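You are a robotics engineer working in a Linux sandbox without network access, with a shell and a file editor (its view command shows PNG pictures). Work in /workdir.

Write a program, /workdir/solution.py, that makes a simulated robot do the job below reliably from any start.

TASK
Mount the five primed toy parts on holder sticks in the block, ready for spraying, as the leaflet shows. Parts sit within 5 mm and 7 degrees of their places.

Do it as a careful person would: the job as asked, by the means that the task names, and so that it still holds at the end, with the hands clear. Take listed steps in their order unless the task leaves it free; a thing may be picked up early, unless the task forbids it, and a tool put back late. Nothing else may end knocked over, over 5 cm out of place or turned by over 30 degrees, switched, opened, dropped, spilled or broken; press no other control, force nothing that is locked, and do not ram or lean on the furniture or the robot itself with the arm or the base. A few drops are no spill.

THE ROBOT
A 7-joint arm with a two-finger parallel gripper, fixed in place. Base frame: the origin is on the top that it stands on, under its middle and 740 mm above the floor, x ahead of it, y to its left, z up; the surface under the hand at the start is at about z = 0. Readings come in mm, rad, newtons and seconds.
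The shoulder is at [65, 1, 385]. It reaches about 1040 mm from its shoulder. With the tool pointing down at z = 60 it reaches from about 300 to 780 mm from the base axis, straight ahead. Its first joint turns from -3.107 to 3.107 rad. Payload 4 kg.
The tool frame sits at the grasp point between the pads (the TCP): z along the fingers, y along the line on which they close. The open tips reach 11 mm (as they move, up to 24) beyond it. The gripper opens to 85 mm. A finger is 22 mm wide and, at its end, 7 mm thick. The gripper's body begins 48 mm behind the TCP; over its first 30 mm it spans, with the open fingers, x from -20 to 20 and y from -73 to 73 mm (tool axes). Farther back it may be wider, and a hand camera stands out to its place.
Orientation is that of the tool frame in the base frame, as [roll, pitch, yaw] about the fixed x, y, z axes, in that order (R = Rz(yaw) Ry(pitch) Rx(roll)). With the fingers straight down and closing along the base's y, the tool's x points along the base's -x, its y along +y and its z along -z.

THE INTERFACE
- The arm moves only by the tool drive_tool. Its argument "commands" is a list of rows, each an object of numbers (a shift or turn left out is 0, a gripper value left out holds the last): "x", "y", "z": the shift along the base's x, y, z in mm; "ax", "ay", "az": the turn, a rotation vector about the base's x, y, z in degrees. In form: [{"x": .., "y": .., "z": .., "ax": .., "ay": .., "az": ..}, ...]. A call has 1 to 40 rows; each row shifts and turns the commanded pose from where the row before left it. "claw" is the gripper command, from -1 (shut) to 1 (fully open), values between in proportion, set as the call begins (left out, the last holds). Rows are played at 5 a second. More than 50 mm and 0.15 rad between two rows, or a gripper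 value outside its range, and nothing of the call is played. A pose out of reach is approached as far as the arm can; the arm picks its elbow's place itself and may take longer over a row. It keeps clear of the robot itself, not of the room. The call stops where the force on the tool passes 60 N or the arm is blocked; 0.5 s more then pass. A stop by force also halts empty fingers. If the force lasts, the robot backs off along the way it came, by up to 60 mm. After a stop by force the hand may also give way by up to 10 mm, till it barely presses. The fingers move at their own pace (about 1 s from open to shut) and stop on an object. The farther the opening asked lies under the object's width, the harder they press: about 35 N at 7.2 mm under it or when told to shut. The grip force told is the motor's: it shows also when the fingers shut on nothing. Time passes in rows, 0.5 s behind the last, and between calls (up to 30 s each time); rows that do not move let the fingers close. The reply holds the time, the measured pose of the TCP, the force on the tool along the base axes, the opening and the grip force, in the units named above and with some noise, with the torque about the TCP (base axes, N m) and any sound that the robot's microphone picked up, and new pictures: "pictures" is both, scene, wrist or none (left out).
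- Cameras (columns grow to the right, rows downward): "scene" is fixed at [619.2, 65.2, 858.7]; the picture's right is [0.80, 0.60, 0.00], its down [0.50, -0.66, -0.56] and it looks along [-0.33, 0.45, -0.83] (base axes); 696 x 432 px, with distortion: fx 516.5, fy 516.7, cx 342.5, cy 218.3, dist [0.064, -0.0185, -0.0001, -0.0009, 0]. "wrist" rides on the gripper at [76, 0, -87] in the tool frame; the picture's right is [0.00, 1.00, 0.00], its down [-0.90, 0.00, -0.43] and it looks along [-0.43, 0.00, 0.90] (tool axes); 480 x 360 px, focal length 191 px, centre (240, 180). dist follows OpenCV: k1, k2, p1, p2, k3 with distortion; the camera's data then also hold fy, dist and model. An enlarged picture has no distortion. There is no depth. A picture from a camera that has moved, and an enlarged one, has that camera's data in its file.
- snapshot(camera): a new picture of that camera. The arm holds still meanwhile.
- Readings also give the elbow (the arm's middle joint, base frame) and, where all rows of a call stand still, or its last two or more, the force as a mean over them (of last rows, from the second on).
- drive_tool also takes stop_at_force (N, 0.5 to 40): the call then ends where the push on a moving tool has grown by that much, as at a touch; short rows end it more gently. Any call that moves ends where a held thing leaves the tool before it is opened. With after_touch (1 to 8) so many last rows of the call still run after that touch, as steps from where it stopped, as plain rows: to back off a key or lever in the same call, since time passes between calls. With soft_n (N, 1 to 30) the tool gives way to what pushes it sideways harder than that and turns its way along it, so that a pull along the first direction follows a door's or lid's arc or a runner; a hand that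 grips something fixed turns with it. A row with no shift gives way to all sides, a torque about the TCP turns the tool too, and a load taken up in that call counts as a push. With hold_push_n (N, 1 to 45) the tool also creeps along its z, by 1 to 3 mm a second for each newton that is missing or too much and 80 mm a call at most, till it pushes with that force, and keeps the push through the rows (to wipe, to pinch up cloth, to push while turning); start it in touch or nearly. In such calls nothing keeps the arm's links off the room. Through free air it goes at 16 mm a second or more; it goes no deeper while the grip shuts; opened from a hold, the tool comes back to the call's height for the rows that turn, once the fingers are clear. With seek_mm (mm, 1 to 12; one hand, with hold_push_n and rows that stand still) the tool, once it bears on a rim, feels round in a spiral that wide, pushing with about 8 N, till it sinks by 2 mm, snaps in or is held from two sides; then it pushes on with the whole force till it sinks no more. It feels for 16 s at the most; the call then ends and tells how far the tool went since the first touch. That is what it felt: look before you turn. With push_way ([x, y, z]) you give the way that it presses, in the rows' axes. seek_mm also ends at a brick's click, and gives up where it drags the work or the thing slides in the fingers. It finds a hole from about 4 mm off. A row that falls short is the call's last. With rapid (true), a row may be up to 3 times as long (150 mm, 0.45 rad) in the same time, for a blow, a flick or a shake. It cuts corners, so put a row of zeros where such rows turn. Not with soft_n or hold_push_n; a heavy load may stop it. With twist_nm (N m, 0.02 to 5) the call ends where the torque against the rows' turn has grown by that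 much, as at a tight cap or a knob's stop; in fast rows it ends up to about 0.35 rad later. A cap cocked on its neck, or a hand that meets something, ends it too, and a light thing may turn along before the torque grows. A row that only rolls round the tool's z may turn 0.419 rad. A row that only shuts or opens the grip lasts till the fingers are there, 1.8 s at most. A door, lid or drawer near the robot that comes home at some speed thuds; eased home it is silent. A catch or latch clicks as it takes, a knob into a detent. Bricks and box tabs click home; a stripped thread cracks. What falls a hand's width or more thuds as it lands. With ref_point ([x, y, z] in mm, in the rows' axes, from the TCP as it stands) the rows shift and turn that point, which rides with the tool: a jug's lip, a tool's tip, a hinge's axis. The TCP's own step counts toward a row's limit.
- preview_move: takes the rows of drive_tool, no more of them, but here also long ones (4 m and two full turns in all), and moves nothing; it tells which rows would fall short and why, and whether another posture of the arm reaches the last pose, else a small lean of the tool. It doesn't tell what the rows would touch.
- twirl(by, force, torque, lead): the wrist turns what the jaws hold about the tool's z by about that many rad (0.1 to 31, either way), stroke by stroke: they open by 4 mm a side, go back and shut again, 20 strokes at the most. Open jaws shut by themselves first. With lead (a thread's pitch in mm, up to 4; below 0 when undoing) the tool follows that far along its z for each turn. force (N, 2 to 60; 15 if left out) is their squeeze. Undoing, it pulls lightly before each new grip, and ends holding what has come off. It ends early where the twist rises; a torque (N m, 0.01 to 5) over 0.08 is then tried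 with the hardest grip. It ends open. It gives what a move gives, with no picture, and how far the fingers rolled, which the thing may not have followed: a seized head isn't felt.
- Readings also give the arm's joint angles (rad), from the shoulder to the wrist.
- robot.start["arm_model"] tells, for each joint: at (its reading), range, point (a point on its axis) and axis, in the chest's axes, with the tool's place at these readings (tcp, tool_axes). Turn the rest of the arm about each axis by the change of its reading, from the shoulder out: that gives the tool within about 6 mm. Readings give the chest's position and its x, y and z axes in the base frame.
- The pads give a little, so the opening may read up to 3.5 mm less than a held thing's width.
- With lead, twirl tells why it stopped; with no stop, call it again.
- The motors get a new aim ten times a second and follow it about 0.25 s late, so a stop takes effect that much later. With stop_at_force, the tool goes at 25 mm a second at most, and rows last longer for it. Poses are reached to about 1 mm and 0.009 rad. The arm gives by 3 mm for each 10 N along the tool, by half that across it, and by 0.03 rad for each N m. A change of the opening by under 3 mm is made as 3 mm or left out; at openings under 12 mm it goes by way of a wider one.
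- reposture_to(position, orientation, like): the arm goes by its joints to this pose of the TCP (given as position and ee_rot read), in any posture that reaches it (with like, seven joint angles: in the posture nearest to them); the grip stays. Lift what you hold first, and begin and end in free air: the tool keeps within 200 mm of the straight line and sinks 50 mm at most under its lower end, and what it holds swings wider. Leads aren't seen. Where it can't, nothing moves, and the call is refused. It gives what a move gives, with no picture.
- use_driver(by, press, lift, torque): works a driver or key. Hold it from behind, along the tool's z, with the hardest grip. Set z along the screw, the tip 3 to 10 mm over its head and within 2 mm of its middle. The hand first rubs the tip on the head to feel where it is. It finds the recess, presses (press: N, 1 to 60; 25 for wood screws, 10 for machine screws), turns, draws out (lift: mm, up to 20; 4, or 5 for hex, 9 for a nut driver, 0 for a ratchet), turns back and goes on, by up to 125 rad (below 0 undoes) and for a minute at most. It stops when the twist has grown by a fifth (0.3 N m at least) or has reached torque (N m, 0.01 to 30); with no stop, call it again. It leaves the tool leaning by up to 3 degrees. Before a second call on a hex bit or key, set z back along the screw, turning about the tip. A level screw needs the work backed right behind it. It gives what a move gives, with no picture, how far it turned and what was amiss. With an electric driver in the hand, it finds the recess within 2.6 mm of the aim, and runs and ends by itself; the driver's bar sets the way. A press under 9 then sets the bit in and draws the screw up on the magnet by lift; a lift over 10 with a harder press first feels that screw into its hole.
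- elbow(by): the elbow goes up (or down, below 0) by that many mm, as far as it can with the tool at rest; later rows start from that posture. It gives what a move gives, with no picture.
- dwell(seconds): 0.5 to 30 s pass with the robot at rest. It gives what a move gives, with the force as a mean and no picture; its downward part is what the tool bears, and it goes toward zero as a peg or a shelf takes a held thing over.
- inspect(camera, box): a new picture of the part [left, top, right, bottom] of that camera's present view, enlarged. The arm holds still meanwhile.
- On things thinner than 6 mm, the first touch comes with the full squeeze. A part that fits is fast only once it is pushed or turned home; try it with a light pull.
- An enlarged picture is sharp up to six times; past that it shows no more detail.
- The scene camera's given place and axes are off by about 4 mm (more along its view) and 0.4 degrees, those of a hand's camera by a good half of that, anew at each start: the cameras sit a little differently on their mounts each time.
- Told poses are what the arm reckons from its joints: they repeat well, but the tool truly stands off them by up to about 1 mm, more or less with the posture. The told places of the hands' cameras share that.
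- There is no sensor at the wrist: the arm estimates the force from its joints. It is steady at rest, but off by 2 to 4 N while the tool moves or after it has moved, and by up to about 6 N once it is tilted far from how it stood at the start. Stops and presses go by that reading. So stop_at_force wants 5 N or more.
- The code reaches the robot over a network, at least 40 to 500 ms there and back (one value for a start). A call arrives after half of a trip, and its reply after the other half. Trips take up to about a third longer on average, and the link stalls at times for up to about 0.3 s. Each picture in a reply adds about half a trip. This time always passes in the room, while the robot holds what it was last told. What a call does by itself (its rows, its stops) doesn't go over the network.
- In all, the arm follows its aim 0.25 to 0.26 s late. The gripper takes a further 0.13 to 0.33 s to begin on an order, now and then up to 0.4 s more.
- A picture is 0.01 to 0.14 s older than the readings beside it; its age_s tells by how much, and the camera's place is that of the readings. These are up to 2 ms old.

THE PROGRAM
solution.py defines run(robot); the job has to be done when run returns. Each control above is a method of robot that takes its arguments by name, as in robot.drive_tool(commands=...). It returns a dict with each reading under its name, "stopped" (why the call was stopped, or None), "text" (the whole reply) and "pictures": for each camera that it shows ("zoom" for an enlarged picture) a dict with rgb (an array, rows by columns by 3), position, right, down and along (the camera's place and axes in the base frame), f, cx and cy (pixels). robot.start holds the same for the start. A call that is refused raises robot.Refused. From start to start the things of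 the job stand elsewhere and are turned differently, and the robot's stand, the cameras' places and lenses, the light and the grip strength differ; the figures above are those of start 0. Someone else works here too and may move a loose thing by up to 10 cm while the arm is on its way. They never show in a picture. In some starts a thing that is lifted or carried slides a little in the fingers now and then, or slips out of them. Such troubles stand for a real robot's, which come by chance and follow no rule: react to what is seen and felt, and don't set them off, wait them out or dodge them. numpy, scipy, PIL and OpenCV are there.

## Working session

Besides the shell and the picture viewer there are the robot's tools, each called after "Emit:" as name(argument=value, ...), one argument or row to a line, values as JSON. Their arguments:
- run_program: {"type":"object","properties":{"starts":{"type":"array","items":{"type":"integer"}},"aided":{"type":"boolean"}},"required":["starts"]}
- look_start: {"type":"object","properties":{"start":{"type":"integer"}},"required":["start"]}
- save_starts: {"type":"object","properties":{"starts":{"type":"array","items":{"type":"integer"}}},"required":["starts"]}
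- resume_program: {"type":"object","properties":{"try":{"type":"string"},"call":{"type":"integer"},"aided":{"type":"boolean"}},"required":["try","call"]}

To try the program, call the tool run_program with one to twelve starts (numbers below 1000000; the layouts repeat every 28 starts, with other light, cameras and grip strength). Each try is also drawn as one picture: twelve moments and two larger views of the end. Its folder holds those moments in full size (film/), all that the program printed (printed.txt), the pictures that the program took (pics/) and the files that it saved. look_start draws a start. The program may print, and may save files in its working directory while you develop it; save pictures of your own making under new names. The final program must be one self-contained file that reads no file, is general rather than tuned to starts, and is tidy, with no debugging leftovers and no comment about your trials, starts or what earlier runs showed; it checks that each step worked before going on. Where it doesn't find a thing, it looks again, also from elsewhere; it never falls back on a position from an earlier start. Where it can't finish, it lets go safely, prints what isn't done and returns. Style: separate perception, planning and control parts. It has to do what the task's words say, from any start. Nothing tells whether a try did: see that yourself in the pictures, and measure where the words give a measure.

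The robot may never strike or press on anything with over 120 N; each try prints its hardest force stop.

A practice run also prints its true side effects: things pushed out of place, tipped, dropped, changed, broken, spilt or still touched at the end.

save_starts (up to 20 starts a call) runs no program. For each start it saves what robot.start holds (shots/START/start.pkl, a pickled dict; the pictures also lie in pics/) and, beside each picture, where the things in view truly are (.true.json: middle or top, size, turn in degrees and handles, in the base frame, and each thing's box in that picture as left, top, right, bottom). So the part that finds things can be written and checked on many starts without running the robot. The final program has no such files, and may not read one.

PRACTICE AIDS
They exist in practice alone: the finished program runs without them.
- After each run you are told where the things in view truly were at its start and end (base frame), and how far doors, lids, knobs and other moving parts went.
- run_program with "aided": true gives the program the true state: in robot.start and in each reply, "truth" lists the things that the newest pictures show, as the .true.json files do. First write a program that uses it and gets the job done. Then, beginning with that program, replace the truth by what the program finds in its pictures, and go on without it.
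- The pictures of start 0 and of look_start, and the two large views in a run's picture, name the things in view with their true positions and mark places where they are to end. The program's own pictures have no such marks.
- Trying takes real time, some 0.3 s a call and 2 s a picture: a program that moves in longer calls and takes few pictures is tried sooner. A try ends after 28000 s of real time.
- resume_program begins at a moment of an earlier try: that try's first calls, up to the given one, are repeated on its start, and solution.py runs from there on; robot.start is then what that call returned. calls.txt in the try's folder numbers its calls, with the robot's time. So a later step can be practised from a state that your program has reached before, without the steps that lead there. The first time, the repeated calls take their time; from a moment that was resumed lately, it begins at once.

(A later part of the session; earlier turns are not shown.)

```bash
cd /workdir; cat src/5_job.py
```

```text
# ======================================================================================================================
# The job
# ======================================================================================================================

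class Job:
    MOST_TROUBLES, MOST_TRIPS, MOST_PUSHES = 16, 70, 10
    CERTAIN, CLEAR, SEEN, FAINT = 0.52, 0.39, 0.3, 0.22  # how well a thing's outline is matched
    WELL_SEATED, SEATED = (3.3, 4.5), (5.0, 7.0)  # how far (mm, degrees) a thing should be, and may be, off its place
    PROBES = (0, 0), (1.5, 0), (-1.5, 0), (0, 1.2), (0, -1.2)  # aims round a mouth: along the pads and across them
    BLIND_PROBES = (0, 0), (1.8, 0), (-1.8, 0), (3.6, 0), (-3.6, 0)  # for a stick that the scene camera hardly sees

    def __init__(self, robot):
        self.setbacks = (Trouble, robot.Refused, ValueError)  # the last where a fit has nothing to go on
        self.arm = Arm(robot)
        self.eyes = Eyes(robot, self.arm)
        self.planner = Planner(self.arm.kinematics, self.eyes.lens(self.eyes.scene))
        self.world = None
        self.held = None  # in the tool's frame
        self.in_doubt = False  # of how the held thing lies in the fingers
        self.is_well_seen = True  # whether the scene camera saw enough of it at the last look
        self.is_due = True  # whether the held thing is to be mounted, and not only to be put aside
        self.calibrated = False
        self.lost = 0  # how many things the last search didn't find
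        self.suspects = []  # finds that have led to nothing
        self.false_alarms = 0
        self.deliveries = 0  # how often the held thing has been on its way
        self.tried_seats = set()  # those that a thing has been brought to
        self.mountings = Counter()  # how often each seat has been filled

    def run(self):
        troubles = trips = 0
        surveyed = current = False
        while troubles < self.MOST_TROUBLES and trips < self.MOST_TRIPS:
            try:
                if not current:
                    self.survey()
                    surveyed = current = True
                if self.held or self.open_steps():
                    trips, surveyed = trips + 1, False
                    current = self.deliver() if self.held else self.take_on_next()
                elif surveyed:
                    break
                else:
                    current, self.lost = False, 0
            except self.setbacks as trouble:
                print("Trouble:", trouble)
                troubles, current = troubles + 1, False
        self.wind_up()

    def open_steps(self):
        """The kinds that wait to be mounted and are at hand, in the leaflet's order."""
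        at_hand = {thing.kind for thing in self.world.loose}
        return [kind for kind in KIT if kind in at_hand and self.world.free_holes(kind)]

    def take_on_next(self):
        """Begins the first open step: fetches a thing for it or, where none can be gripped, one that lies in the way,
        or else pushes one free. Returns whether all places are still known."""
        world = self.world
        for kind in self.open_steps():
            wanted = [thing for thing in world.loose if thing.kind is kind]
            in_the_way = [thing for thing in world.loose
                          if thing.kind is not kind and min(gap_between(thing, other) for other in wanted) < 25]
            for things, self.is_due in ((wanted, True), (in_the_way, False)):
                grasp = self.planner.choose_grasp(world, things, self.arm.angles, self.is_due)
                if grasp:
                    self.fetch(grasp)
                    return True
            for thing in wanted if len(self.planner.pushed) < self.MOST_PUSHES else []:
                push = self.planner.choose_push(world, thing, self.arm.angles)
                if push:
                    self.nudge(push)
                    return False
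            self.suspects += wanted
        raise Trouble("none of the things that are left can be gripped")

    def wind_up(self):
        """Leaves the hand empty and clear, and tells what isn't done."""
        for _ in range(8):
            try:
                if not self.held:
                    self.rise_to(300)
                    break
                self.is_due = False
                self.deliver()
            except self.setbacks as trouble:
                print("Trouble:", trouble)
        done = Counter(kind for kind, _ in self.world.mounted) if self.world else Counter()
        left = [f"{count} x {kind.name}" for kind, count in (Counter(KIT) - done).items()]
        print("Not mounted: " + ", ".join(left) if left else "All five parts are mounted.")

    # Moving

    def check_grip(self):
        """A thing that has left the fingers may stand right beside them, so the hand draws back with care."""
        if self.held and self.arm.opening < 0.6 * self.held.kind.width:
            thing = self.carried_thing()
            self.world.loose.append(thing)
            self.let_go()
            raise Trouble(f"the {thing.kind.name} has left the fingers")

    def check_move(self, arrived):
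        self.check_grip()
        if not arrived:
            raise Trouble(f"a move fell short ({self.arm.stopped})")

    def rise_to(self, height):
        if self.arm.pose[2, 3] < height:
            self.arm.glide(shifted(self.arm.pose, UP * (height - self.arm.pose[2, 3])), pace=40)

    def travel(self, stance):
        """Brings the tool to a stance's hover."""
        if not stance:
            raise Trouble("no pose of the arm is free for the next step")
        route = self.planner.route(self.world, self.arm.angles, stance.angles, self.arm.opening, self.held)
        self.planner.shunned.append(stance.pose)
        if not route:
            self.rise_to(self.arm.pose[2, 3] + 60)
            raise Trouble("no free way to the next pose")
        for angles in route:
            self.check_move(self.arm.swing(angles))
        self.planner.shunned.pop()

    def set_opening(self, width):
        """Opens or shuts the empty hand. If anything stands in the fingers' way, the hand first goes elsewhere."""
        space, arm = Space(self.world), self.arm
        if min(space.hand_room(arm.pose, opening)[1] for opening in np.linspace(arm.opening, width, 6)) < 3:
            self.look_over_board()
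        arm.open_to(width)

    def let_go(self):
        """Opens the fingers round the held thing, which now stands by itself, and draws back."""
        opening, clear = self.planner.way_out(Space(self.world), self.arm.pose, self.arm.angles, self.held.kind)
        self.arm.open_to(opening)
        self.held = None
        self.check_move(self.arm.glide(clear))

    # Looking

    def carried_thing(self):
        return Thing(self.held.kind, self.arm.pose @ self.held.pose)

    def in_sight(self):
        return self.world.things + ([self.carried_thing()] if self.held else [])

    def missing(self, *kinds):
        return sum(KIT[kind] for kind in kinds) - sum(thing.kind in kinds for thing in self.in_sight())

    def blinded(self, views, things=()):
        for view in views:
            view.add_blinds([thing.solid.grown(-1) for thing in (self.world.block, self.world.leaflet, *things)])
        return views

    def look_at(self, points, margin=15.0):
        return self.blinded([self.eyes.look(camera, points, margin) for camera in (self.eyes.wrist, self.eyes.scene)])

    def look_from(self, target, distance, headings, slant=0):
        self.travel(self.planner.viewpoint(Space(self.world), target, distance, headings, slant, self.arm.angles))

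    def look_over_board(self, target=(0, 0, 0), slant=0):
        """Takes the hand camera to where it overlooks a place, given in the board's frame."""
        board = self.world.board
        self.look_from(carried(board.pose, [target])[0], 450, yaw_of(board.pose) + np.array([0, np.pi]), slant)

    def look_aside(self, side):
        self.look_over_board((0, 220 * side, 60), 15)
        return self.eyes.look(self.eyes.wrist)

    def get_bearings(self):
        """Finds the board, the leaflet and the block."""
        self.rise_to(380)
        board = find_board([self.eyes.look(self.eyes.scene)])
        if board.evidence < 0.25:
            self.rise_to(self.arm.pose[2, 3] + 100)
            board = find_board([self.eyes.look(camera) for camera in (self.eyes.scene, self.eyes.wrist)])
        if board.evidence < 0.1:
            raise Trouble("the board isn't in sight")
        level = pose_of(board.middle * [1, 1, 0] + UP * BOARD_TOP, yawed(yaw_of(board.pose)))
        world = self.world = World(Thing(BOARD, level))
        self.look_over_board()
        wide = [self.eyes.look(camera) for camera in (self.eyes.scene, self.eyes.wrist)]
        world.board = refound_board(world.board, wide[1:])
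        if world.board.match < self.SEEN:
            raise Trouble("the hand camera doesn't find the board")
        wide += [self.look_aside(side) for side in (-1, 1)]
        shift_camera(wide[0], refound_board(world.board, wide[:1]).middle - world.board.middle)
        world.leaflet = find_leaflet(wide, world.board)
        world.block = find_block(wide[:2], world.board)
        self.calibrate(wide)
        fit({world.leaflet: LEAFLET_PLAY}, wide, (10, 6, 4, 2))

    def calibrate(self, wide):
        """Learns from close looks at the block how the cameras truly sit. A second try looks from other places."""
        world, eyes = self.world, self.eyes
        scene = eyes.look(eyes.scene, world.block.solid.rim_points(300), 40)
        close, poses, heading = [], [], np.arctan2(self.arm.pose[1, 1], self.arm.pose[0, 1])
        for turned, distance, slant in ((0, 230, 0), (2.0, 280, 30), (-2.0, 280, 30)):
            self.look_from(world.block.middle, distance, [heading + turned], slant)
            close.append(eyes.look(eyes.wrist, world.block.solid.rim_points(300), 30))
            poses.append(self.arm.pose)
        world.block = calibrate_hand_camera(world.block, close)
        world.board = refound_board(world.board, wide[1:])
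        calibrate_scene_camera(world, wide[0], scene)
        fit({world.block: ON_THE_LEVEL, world.board: ON_THE_LEVEL, eyes.wrist: HAND_CAMERA_PLAY,
             eyes.scene: SCENE_CAMERA_PLAY}, close + wide + [scene], (3, 2, 1, 1))
        if min(match_of(world.block, [view])[0] for view in close + [scene]) < self.SEEN:
            eyes.wrist.pose, eyes.scene.pose = np.eye(4), np.eye(4)
            self.planner.shunned += poses
            raise Trouble("the pictures of the block don't agree")
        self.calibrated = True

    def survey(self):
        """Finds all things anew, and looks from further places while any is missing. Suspect finds come last."""
        if not self.calibrated:
            self.get_bearings()
        if not self.held:
            self.arm.open_to(max(self.arm.opening, 26))
        suspects = []
        for along, slant in ((0, 0), (200, 15), (-200, 15), (0, 30)):
            self.look_over_board((along, 0, 0), slant)
            self.take_stock(again=slant > 0)
            suspects += [thing for thing in self.world.loose if self.is_suspect(thing)]
            self.world.loose = [thing for thing in self.world.loose if thing not in suspects]
            if self.missing(*KIT) <= self.lost:
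                break
        for thing in suspects:
            self.admit(thing, [], self.FAINT)
        self.lost, self.suspects = self.missing(*KIT), []
        if self.lost:
            print("Not all things are in sight.")

    def is_suspect(self, thing):
        return any(other.kind is thing.kind and is_near(thing, other, 8, 180) for other in self.suspects)

    def take_stock(self, again):
        """Checks what was known, then seeks the rest. Looking again, it keeps hidden finds and takes fainter ones."""
        world, least = self.world, self.FAINT if again else self.SEEN
        tiles = [carried(world.board.pose, grid((150, 180), 30, (0, 40)) + [x, 0, 0]) for x in (-290, 0, 290)]
        views = [self.eyes.look(camera, tile) for tile in tiles for camera in (self.eyes.wrist, self.eyes.scene)]
        self.refind_slabs(views)
        former, world.loose = world.loose, []
        if self.tried_seats:
            self.check_seats()
        self.blinded(views, world.mounted.values())
        for thing in [thing for thing in former if not self.is_suspect(thing)]:
            found = follow(thing, views, former)
            if found.shown > 0.5 and is_near(found, thing, 4, 6):
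                self.admit(found, views, least)
            elif again and found.shown <= 0.5:
                self.admit(thing, [], least)
        put_off = []
        for thing, bonus in self.guesses(views):
            if thing.match + bonus > self.CERTAIN and not self.is_suspect(thing):
                self.admit(thing, views, least)
            else:
                put_off.append((thing.match + bonus - self.is_suspect(thing), thing))
        for _, thing in sorted(put_off, key=lambda guess: -guess[0]):
            self.admit(thing, views, least)
        for kind in STICKS:
            if again and self.missing(kind):
                close = self.look_at(world.block.solid.rim_points(300), 100)
                for stick in sticks_at_block(kind, close, world, self.in_sight()):
                    self.admit(stick, close, self.SEEN)
        lying = [thing for thing in world.loose if thing.kind in STICKS]
        if lying and world.rack is None:
            world.rack = find_rack(world.board, lying)
        world.loose = [racked(thing, views, world, self.in_sight()) for thing in world.loose]

    def refind_slabs(self, views):
        """Follows the board, which slides under a light push, and finds the block wherever it has got to."""
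        world = self.world
        board = best_fit([Thing(BOARD, world.board.pose)], views, (8, 4, 2, 1), others=self.in_sight())
        if board.match > self.SEEN:
            world.board = board
        play = LEANING if world.block_may_lean else ON_THE_LEVEL
        block = best_fit([Thing(BLOCK, world.block.pose)], views, (3, 2, 1), play, self.in_sight())
        if block.match < self.SEEN:
            block = find_block(views, world.board, world.block)
        if block.match < 0.6 * self.SEEN:
            raise Trouble("the block isn't in sight")
        world.block = block

    def admit(self, thing, views, least):
        """Enters a find as a loose thing, if it matches well enough, has its room, and the kit has one left for it."""
        if (thing.match > least and self.missing(thing.kind) and not overlaps(thing, self.in_sight())
                and (thing.kind in PARTS or not views or is_stick_coloured(thing, views, self.world.board))):
            self.world.loose.append(thing)

    def guesses(self, views):
        """Guesses at things, each with a bonus on its match, for as long as such things are missing."""
        world = self.world
        for cork in cork_spots(views, world, self.in_sight()):
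            if self.missing(*STICKS):
                yield from identify_stick(cork, views, world, self.in_sight())
        for middle in round_spots(views, world, self.in_sight()) if self.missing(*PARTS) else []:
            kinds = [kind for kind in PARTS if self.missing(kind)]
            if kinds:
                close = self.blinded([self.eyes.look(self.eyes.scene, middle[None], 45)], world.mounted.values())
                white = whiteness(middle, views, world.board)
                yield identify_part(middle, close + views, world, kinds, white, self.in_sight()), 0

    def check_seats(self):
        """Looks at each seat that has been tried. What is hidden there keeps its entry."""
        world, capped = self.world, set()
        expected = {key: world.seated(*key) for key in self.tried_seats}
        world.mounted = {key: expected[key] for key in world.mounted}
        views = self.look_at(np.vstack([on_axis(thing, (25, thing.kind.length)) for thing in expected.values()]), 45)
        for key in sorted(expected, key=lambda key: key[0] in STICKS):
            kind, hole = key
            if key in capped:
                world.mounted[key] = expected[key]
                continue
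            found = follow(expected[key], views, self.in_sight())
            if found.shown < 0.3:
                is_there = key in world.mounted
            else:
                least = self.FAINT if world.mounted.pop(key, None) else self.CLEAR
                if found.match < self.CLEAR:
                    caught = caught_at_seat(expected[key], views, self.in_sight())
                    found = caught if caught.shown > 0.5 and caught.match > self.CLEAR else found
                is_there = found.match > least and self.missing(kind)
                if is_there:
                    self.book(found, hole)
            if is_there:
                capped.add((HOLDER[kind], hole))

    def book(self, thing, hole):
        """Enters a thing that was seen at a seat as mounted, or as loose if it has to be mounted anew."""
        key = thing.kind, hole
        limits = self.WELL_SEATED if thing.kind in PARTS and self.mountings[key] < 3 else self.SEATED
        if is_near(thing, self.world.seated(*key), *limits):
            self.world.mounted[key] = thing
        else:
            print(f"A {thing.kind.name} sits askew.")
            self.world.loose.append(thing)

    def check_surroundings(self):
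        """Raises trouble if something has been moved since it was last seen."""
        world, eyes = self.world, self.eyes
        views = self.blinded([eyes.look(eyes.wrist), eyes.look(eyes.scene, world.board.solid.rim_points(700))])
        gone = [thing for thing in world.loose + [world.block] if has_gone(thing, views, self.in_sight())]
        if gone and self.false_alarms < 2:
            self.false_alarms += 1
            raise Trouble(f"a {gone[0].kind.name} isn't where it was")

    # Handling

    def fetch(self, grasp):
        """Picks a thing up, unless a closer look calls for a new plan."""
        world, arm = self.world, self.arm
        planned, stance, kind = grasp.thing, grasp.stance, grasp.thing.kind
        self.set_opening(grasp.opening)
        self.travel(stance)
        self.check_surroundings()
        views, others = self.look_at(planned.balls()[:, :3], 30), [t for t in world.things if t is not planned]
        thing = follow(planned, views, others)
        if kind in STICKS and abs(axis_of(thing.pose)[2]) < 0.5:
            thing = racked(resloped(thing, views, world, others), views, world, others)
        if kind in PARTS and thing.middle[2] < world.floor_at(thing.middle) + 30:
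            thing = identify_part(thing.middle + axis_of(thing.pose), views, world, [kind], others=others)
        if thing.match < self.FAINT:
            self.planner.shunned.append(stance.pose)
            self.suspects.append(planned)
            raise Trouble(f"the {kind.name} isn't where it was")
        world.loose[world.loose.index(planned)] = thing
        if not is_near(thing, planned, 5, 10):
            return
        target = self.planner.adjusted(world, grasp, thing)
        way_back = place_of(stance.hover) - place_of(stance.pose)
        self.check_move(arm.glide(shifted(target, way_back * 0.7)))
        arrived = arm.glide(target, pace=5, stop_at_force=12) and arm.settle(target)
        if arrived:
            in_hand = inverse(arm.pose) @ thing.pose
            arm.open_to(0)
        if not arrived or not -5 < arm.opening - kind.width < (2 if kind in STICKS else 8):
            self.planner.shunned.append(stance.pose)
            opening = arm.opening
            self.suspects += [thing] * (opening < 3)
            arm.open_to(max(grasp.opening, opening + 6))
            arm.glide(shifted(arm.pose, way_back))
            raise Trouble(f"the grip on the {kind.name} failed at an opening of {opening:.0f} mm")
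        world.loose.remove(thing)
        self.held, self.deliveries = Thing(kind, in_hand), 0
        rise = HOLE_DEPTH + 5 if thing.middle[2] > BLOCK_TOP + 8 else 12  # what is on a seat is drawn straight off
        self.check_move(arm.glide(shifted(arm.pose, UP * rise), pace=6))
        self.check_move(arm.glide(shifted(arm.pose, self.planner.lift_off(world, self.held, arm.angles, way_back))))
        self.measure_held(self.look_at(self.carried_thing().balls()[:, :3], 45))

    def nudge(self, push):
        """Pushes a thing along with the shut fingers, as far as it goes easily."""
        arm = self.arm
        self.set_opening(0)
        self.travel(push.stance)
        self.check_surroundings()
        if arm.glide(push.stance.pose, pace=5, stop_at_force=12):
            arm.glide(shifted(push.stance.pose, push.shift), pace=2, stop_at_force=8)
            arm.glide(shifted(arm.pose, -3 * unit(push.shift)))
        self.rise_to(push.stance.hover[2, 3])

    def measure_held(self, views):
        """Finds the held thing anew. The hand camera alone, which sees it end on, isn't trusted with a big change."""
        expected = self.carried_thing()
        thing = find_held(expected, self.arm.pose, views, self.world.things)
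        self.is_well_seen = shows_tilt(views[1], thing)
        is_credible = is_near(thing, expected, 8, 10) or self.is_well_seen and is_borne_out(thing, views[1:], self.SEEN)
        self.in_doubt = is_refuted(thing, views) or not is_credible
        if thing.match > self.SEEN and not self.in_doubt:
            self.held.pose = inverse(self.arm.pose) @ thing.pose

    def examine_held(self):
        """Shows the held thing to the scene camera, to settle how it lies in the fingers."""
        stance = self.planner.showing(self.world, self.held, self.arm.angles)
        self.travel(stance)
        self.planner.shunned.append(stance.pose)
        self.measure_held(self.look_at(self.carried_thing().balls()[:, :3], 60))

    def deliver(self):
        """Mounts the held thing, or sets it down for a better grip. Returns whether all places are still known."""
        self.deliveries += 1
        if self.in_doubt and self.deliveries <= 4:
            self.examine_held()
        may_mount = self.is_due and self.deliveries <= 3
        hole, stance = self.planner.delivery(self.world, self.held, self.arm.angles, may_mount)
        if hole is None:
            self.set_down(stance)
            return False
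        key = self.held.kind, hole
        self.mount(hole, stance)
        return bool(self.held) or key in self.world.mounted

    def aimed(self, place, axis):
        """The nearest tool pose that puts the held thing's foot at a place, and its axis that way."""
        thing = self.carried_thing().pose
        return pose_of(place, aligning(axis_of(thing), axis)) @ shifted(self.arm.pose, -place_of(thing))

    def set_down(self, stance):
        self.travel(stance)
        goal = stance.pose @ self.held.pose
        self.check_surroundings()
        self.measure_held(self.look_at(self.carried_thing().balls()[:, :3], 30))
        if self.in_doubt and self.deliveries < 4:
            return
        target = self.aimed(place_of(goal), axis_of(goal))
        self.check_move(self.arm.glide(shifted(target, UP * 30)))
        self.arm.glide(target, pace=4, stop_at_force=12)
        self.check_grip()
        self.world.loose.append(self.carried_thing())
        self.let_go()

    def sight_seat(self, hole):
        """Measures the held thing and its seat in the same pictures. Returns the middle of the hole's or cork's top."""
        world, kind, arm = self.world, self.held.kind, self.arm
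        key = HOLDER[kind], hole
        holder = Thing(key[0], world.mounted[key].pose) if kind in PARTS else None
        mouth = world.seat(kind, hole, CORK_LENGTH if holder else HOLE_DEPTH)
        spots = np.vstack([self.carried_thing().balls()[:, :3], mouth, world.seat(*key, HOLE_DEPTH)])
        views = self.look_at(spots, 45)
        views[1].camera = Camera("scene", self.eyes.scene.pose)
        self.measure_held(views)
        thing, block, lean = self.carried_thing(), Thing(BLOCK, world.block.pose), 0.7 * world.block_may_lean
        plays = {thing: held_play(arm.pose, may_turn=self.is_well_seen), block: Play((2, 2, 0.7), (lean, lean, 0.5)),
                 views[1].camera: Play((1, 1, 1), (0, 0, 0))}
        others = [t for k, t in world.mounted.items() if k != key] + world.loose + [thing]
        if holder:
            plays[holder] = Play((1.5, 1.5, 0.7), (1, 1, 0))
            others.append(holder)
        fit(plays, views, (3, 2, 1, 0.7), others)
        seat = holder if holder and holder.shown > 0.2 else block
        if seat.shown > 0.2 and seat.match < self.FAINT:
            raise Trouble(f"the seat of the {kind.name} isn't where it was")
        self.held.pose = inverse(arm.pose) @ thing.pose
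        if block.match >= self.FAINT:
            world.block = block
        if holder:
            world.mounted[key] = holder
            return carried(holder.pose, [UP * holder.kind.length])[0]
        return world.seat(kind, hole, HOLE_DEPTH)

    def mount(self, hole, stance):
        """Brings the held thing onto its seat and lets go, unless it has slid so far that a new plan is needed."""
        world, kind, arm = self.world, self.held.kind, self.arm
        planned = self.held.pose
        gap = max((stance.pose @ planned)[2, 3] - world.seat(kind, hole)[2], 0) + 0.5

        def plan_holds():
            slid, turned = map(np.linalg.norm, pose_error(planned, self.held.pose))
            seated = self.aimed(world.seat(kind, hole, gap), world.upright)
            room = min(Space(world).hand_room(seated, open_width(kind), kind.width))
            return not self.in_doubt and slid < 20 and turned < 0.3 and room > 0

        self.tried_seats.add((kind, hole))
        self.travel(stance)
        self.check_surroundings()
        mouth = self.sight_seat(hole)
        for attempt in range(len(self.PROBES)):
            if plan_holds():
                self.check_move(arm.glide(self.aimed(mouth + UP * 8, world.upright), pace=5, stop_at_force=16))
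                mouth = self.sight_seat(hole)
            if not plan_holds():
                self.rise_to(stance.hover[2, 3])
                return
            across = unit(arm.pose[:3, 1] * [1, 1, 0])
            probe = (self.PROBES if self.is_well_seen else self.BLIND_PROBES)[attempt]
            aim = mouth + world.upright * 3 + np.dot(probe, [np.cross(UP, across), across])
            self.check_move(arm.settle(self.aimed(aim, world.upright)))
            start = arm.pose
            if self.push_home(mouth, world.seat(kind, hole, gap)) and self.looks_seated(hole, gap):
                return self.leave_mounted(hole)
            self.rise_to(start[2, 3] + 5)
        self.planner.shunned.append(stance.pose)
        self.in_doubt = True
        self.rise_to(stance.hover[2, 3])
        raise Trouble(f"the {kind.name} doesn't go onto its seat")

    def push_home(self, mouth, seat):
        """Lowers the held thing straight from over the mouth, then onto its seat. Returns whether it got there, or
        so far that a part slides home once it is let go."""
        def over(point):
            return self.carried_thing().pose[2, 3] - point[2]

        arm, up = self.arm, self.world.upright
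        if arm.glide(shifted(arm.pose, -up * (over(mouth) + 8)), pace=2, stop_at_force=16) and over(mouth) < -4.5:
            arm.glide(self.aimed(seat, up), pace=4, stop_at_force=30)
        self.check_grip()
        return over(seat) < (8 if self.held.kind in PARTS else 3)

    def looks_seated(self, hole, gap):
        """Whether the pictures leave the held thing on its seat, and don't show it pushed aside in the fingers."""
        views = self.look_at(self.carried_thing().balls()[:, :3], 30)
        thing = find_held(self.carried_thing(), self.arm.pose, views, self.world.things)
        off = on_axis(thing, [20])[0] - self.world.seat(thing.kind, hole, 20)  # about the mouth's height
        rise, lean = (10, 15) if thing.kind in PARTS else (6, 8)
        if np.linalg.norm(off[:2]) > 4 or off[2] > gap + rise or degrees_between(axis_of(thing.pose), UP) > lean:
            return False
        if thing.kind in STICKS and is_borne_out(thing, views[1:], self.CLEAR):
            return True  # the hand camera sees only a sliver of a seated stick
        return not is_refuted(thing, views)

    def leave_mounted(self, hole):
        """Lets go of a seated thing and checks that it stays in its place."""
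        world, kind = self.world, self.held.kind
        if kind in PARTS:
            self.right_holder(hole)
        placed = world.seated(kind, hole)
        self.mountings[kind, hole] += 1
        self.false_alarms = 0
        world.mounted[kind, hole] = placed
        self.let_go()
        thing = follow(placed, self.look_at(placed.balls()[:, :3], 30), world.things)
        if thing.match < self.FAINT:
            raise Trouble(f"the {kind.name} isn't seen on its seat")
        del world.mounted[kind, hole]
        self.book(thing, hole)

    def right_holder(self, hole):
        """A leaning stick has its foot at the wall of its hole: tilting it the other way brings the foot back."""
        holder = self.world.mounted[HOLDER[self.held.kind], hole]
        lean = (axis_of(holder.pose) - self.world.upright) * [1, 1, 0]
        if np.linalg.norm(lean) > 0.018:
            upright = self.arm.pose
            self.arm.glide(shifted(upright, -unit(lean) * 0.018 * holder.kind.length), pace=1)
            self.arm.glide(upright, pace=1)
        self.check_grip()


def run(robot):
    Job(robot).run()
```

```bash
cd /workdir; ls runs/065_start248 | grep -v "^o[0-9]" | head -20; ls runs/065_start248 | grep -E "^o0(12|18|48|61|63)"; cat pm.py
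```

```text
calls.txt
film
film.png
log.txt
pics
printed.txt
solution.py
o012_identify_part.jpg
o018_gone.jpg
o048_identify_part.jpg
o061_identify_part.jpg
o063_identify_part.jpg
"""pm.py RUN name lo hi [cols] [w] : montage of the program's pictures lo..hi"""
import sys,glob,os,cv2,numpy as np
run,name,lo,hi=sys.argv[1],sys.argv[2],int(sys.argv[3]),int(sys.argv[4]); cols=int(sys.argv[5]) if len(sys.argv)>5 else 6; w=int(sys.argv[6]) if len(sys.argv)>6 else 300
pics=sorted((int(os.path.basename(p).split('_')[0]),p) for p in glob.glob(f'/workdir/runs/{run}/pics/*.png'))
ims=[]
for n,p in pics:
    if lo<=n<=hi:
        im=cv2.resize(cv2.imread(p),(w,int(w*.7)),interpolation=cv2.INTER_AREA); cv2.putText(im,str(n),(3,16),0,.6,(255,255,0),2); ims.append(im)
while len(ims)%cols: ims.append(ims[0]*0)
cv2.imwrite(f'/workdir/my/{name}.png',np.vstack([np.hstack(ims[i:i+cols]) for i in range(0,len(ims),cols)]))
```

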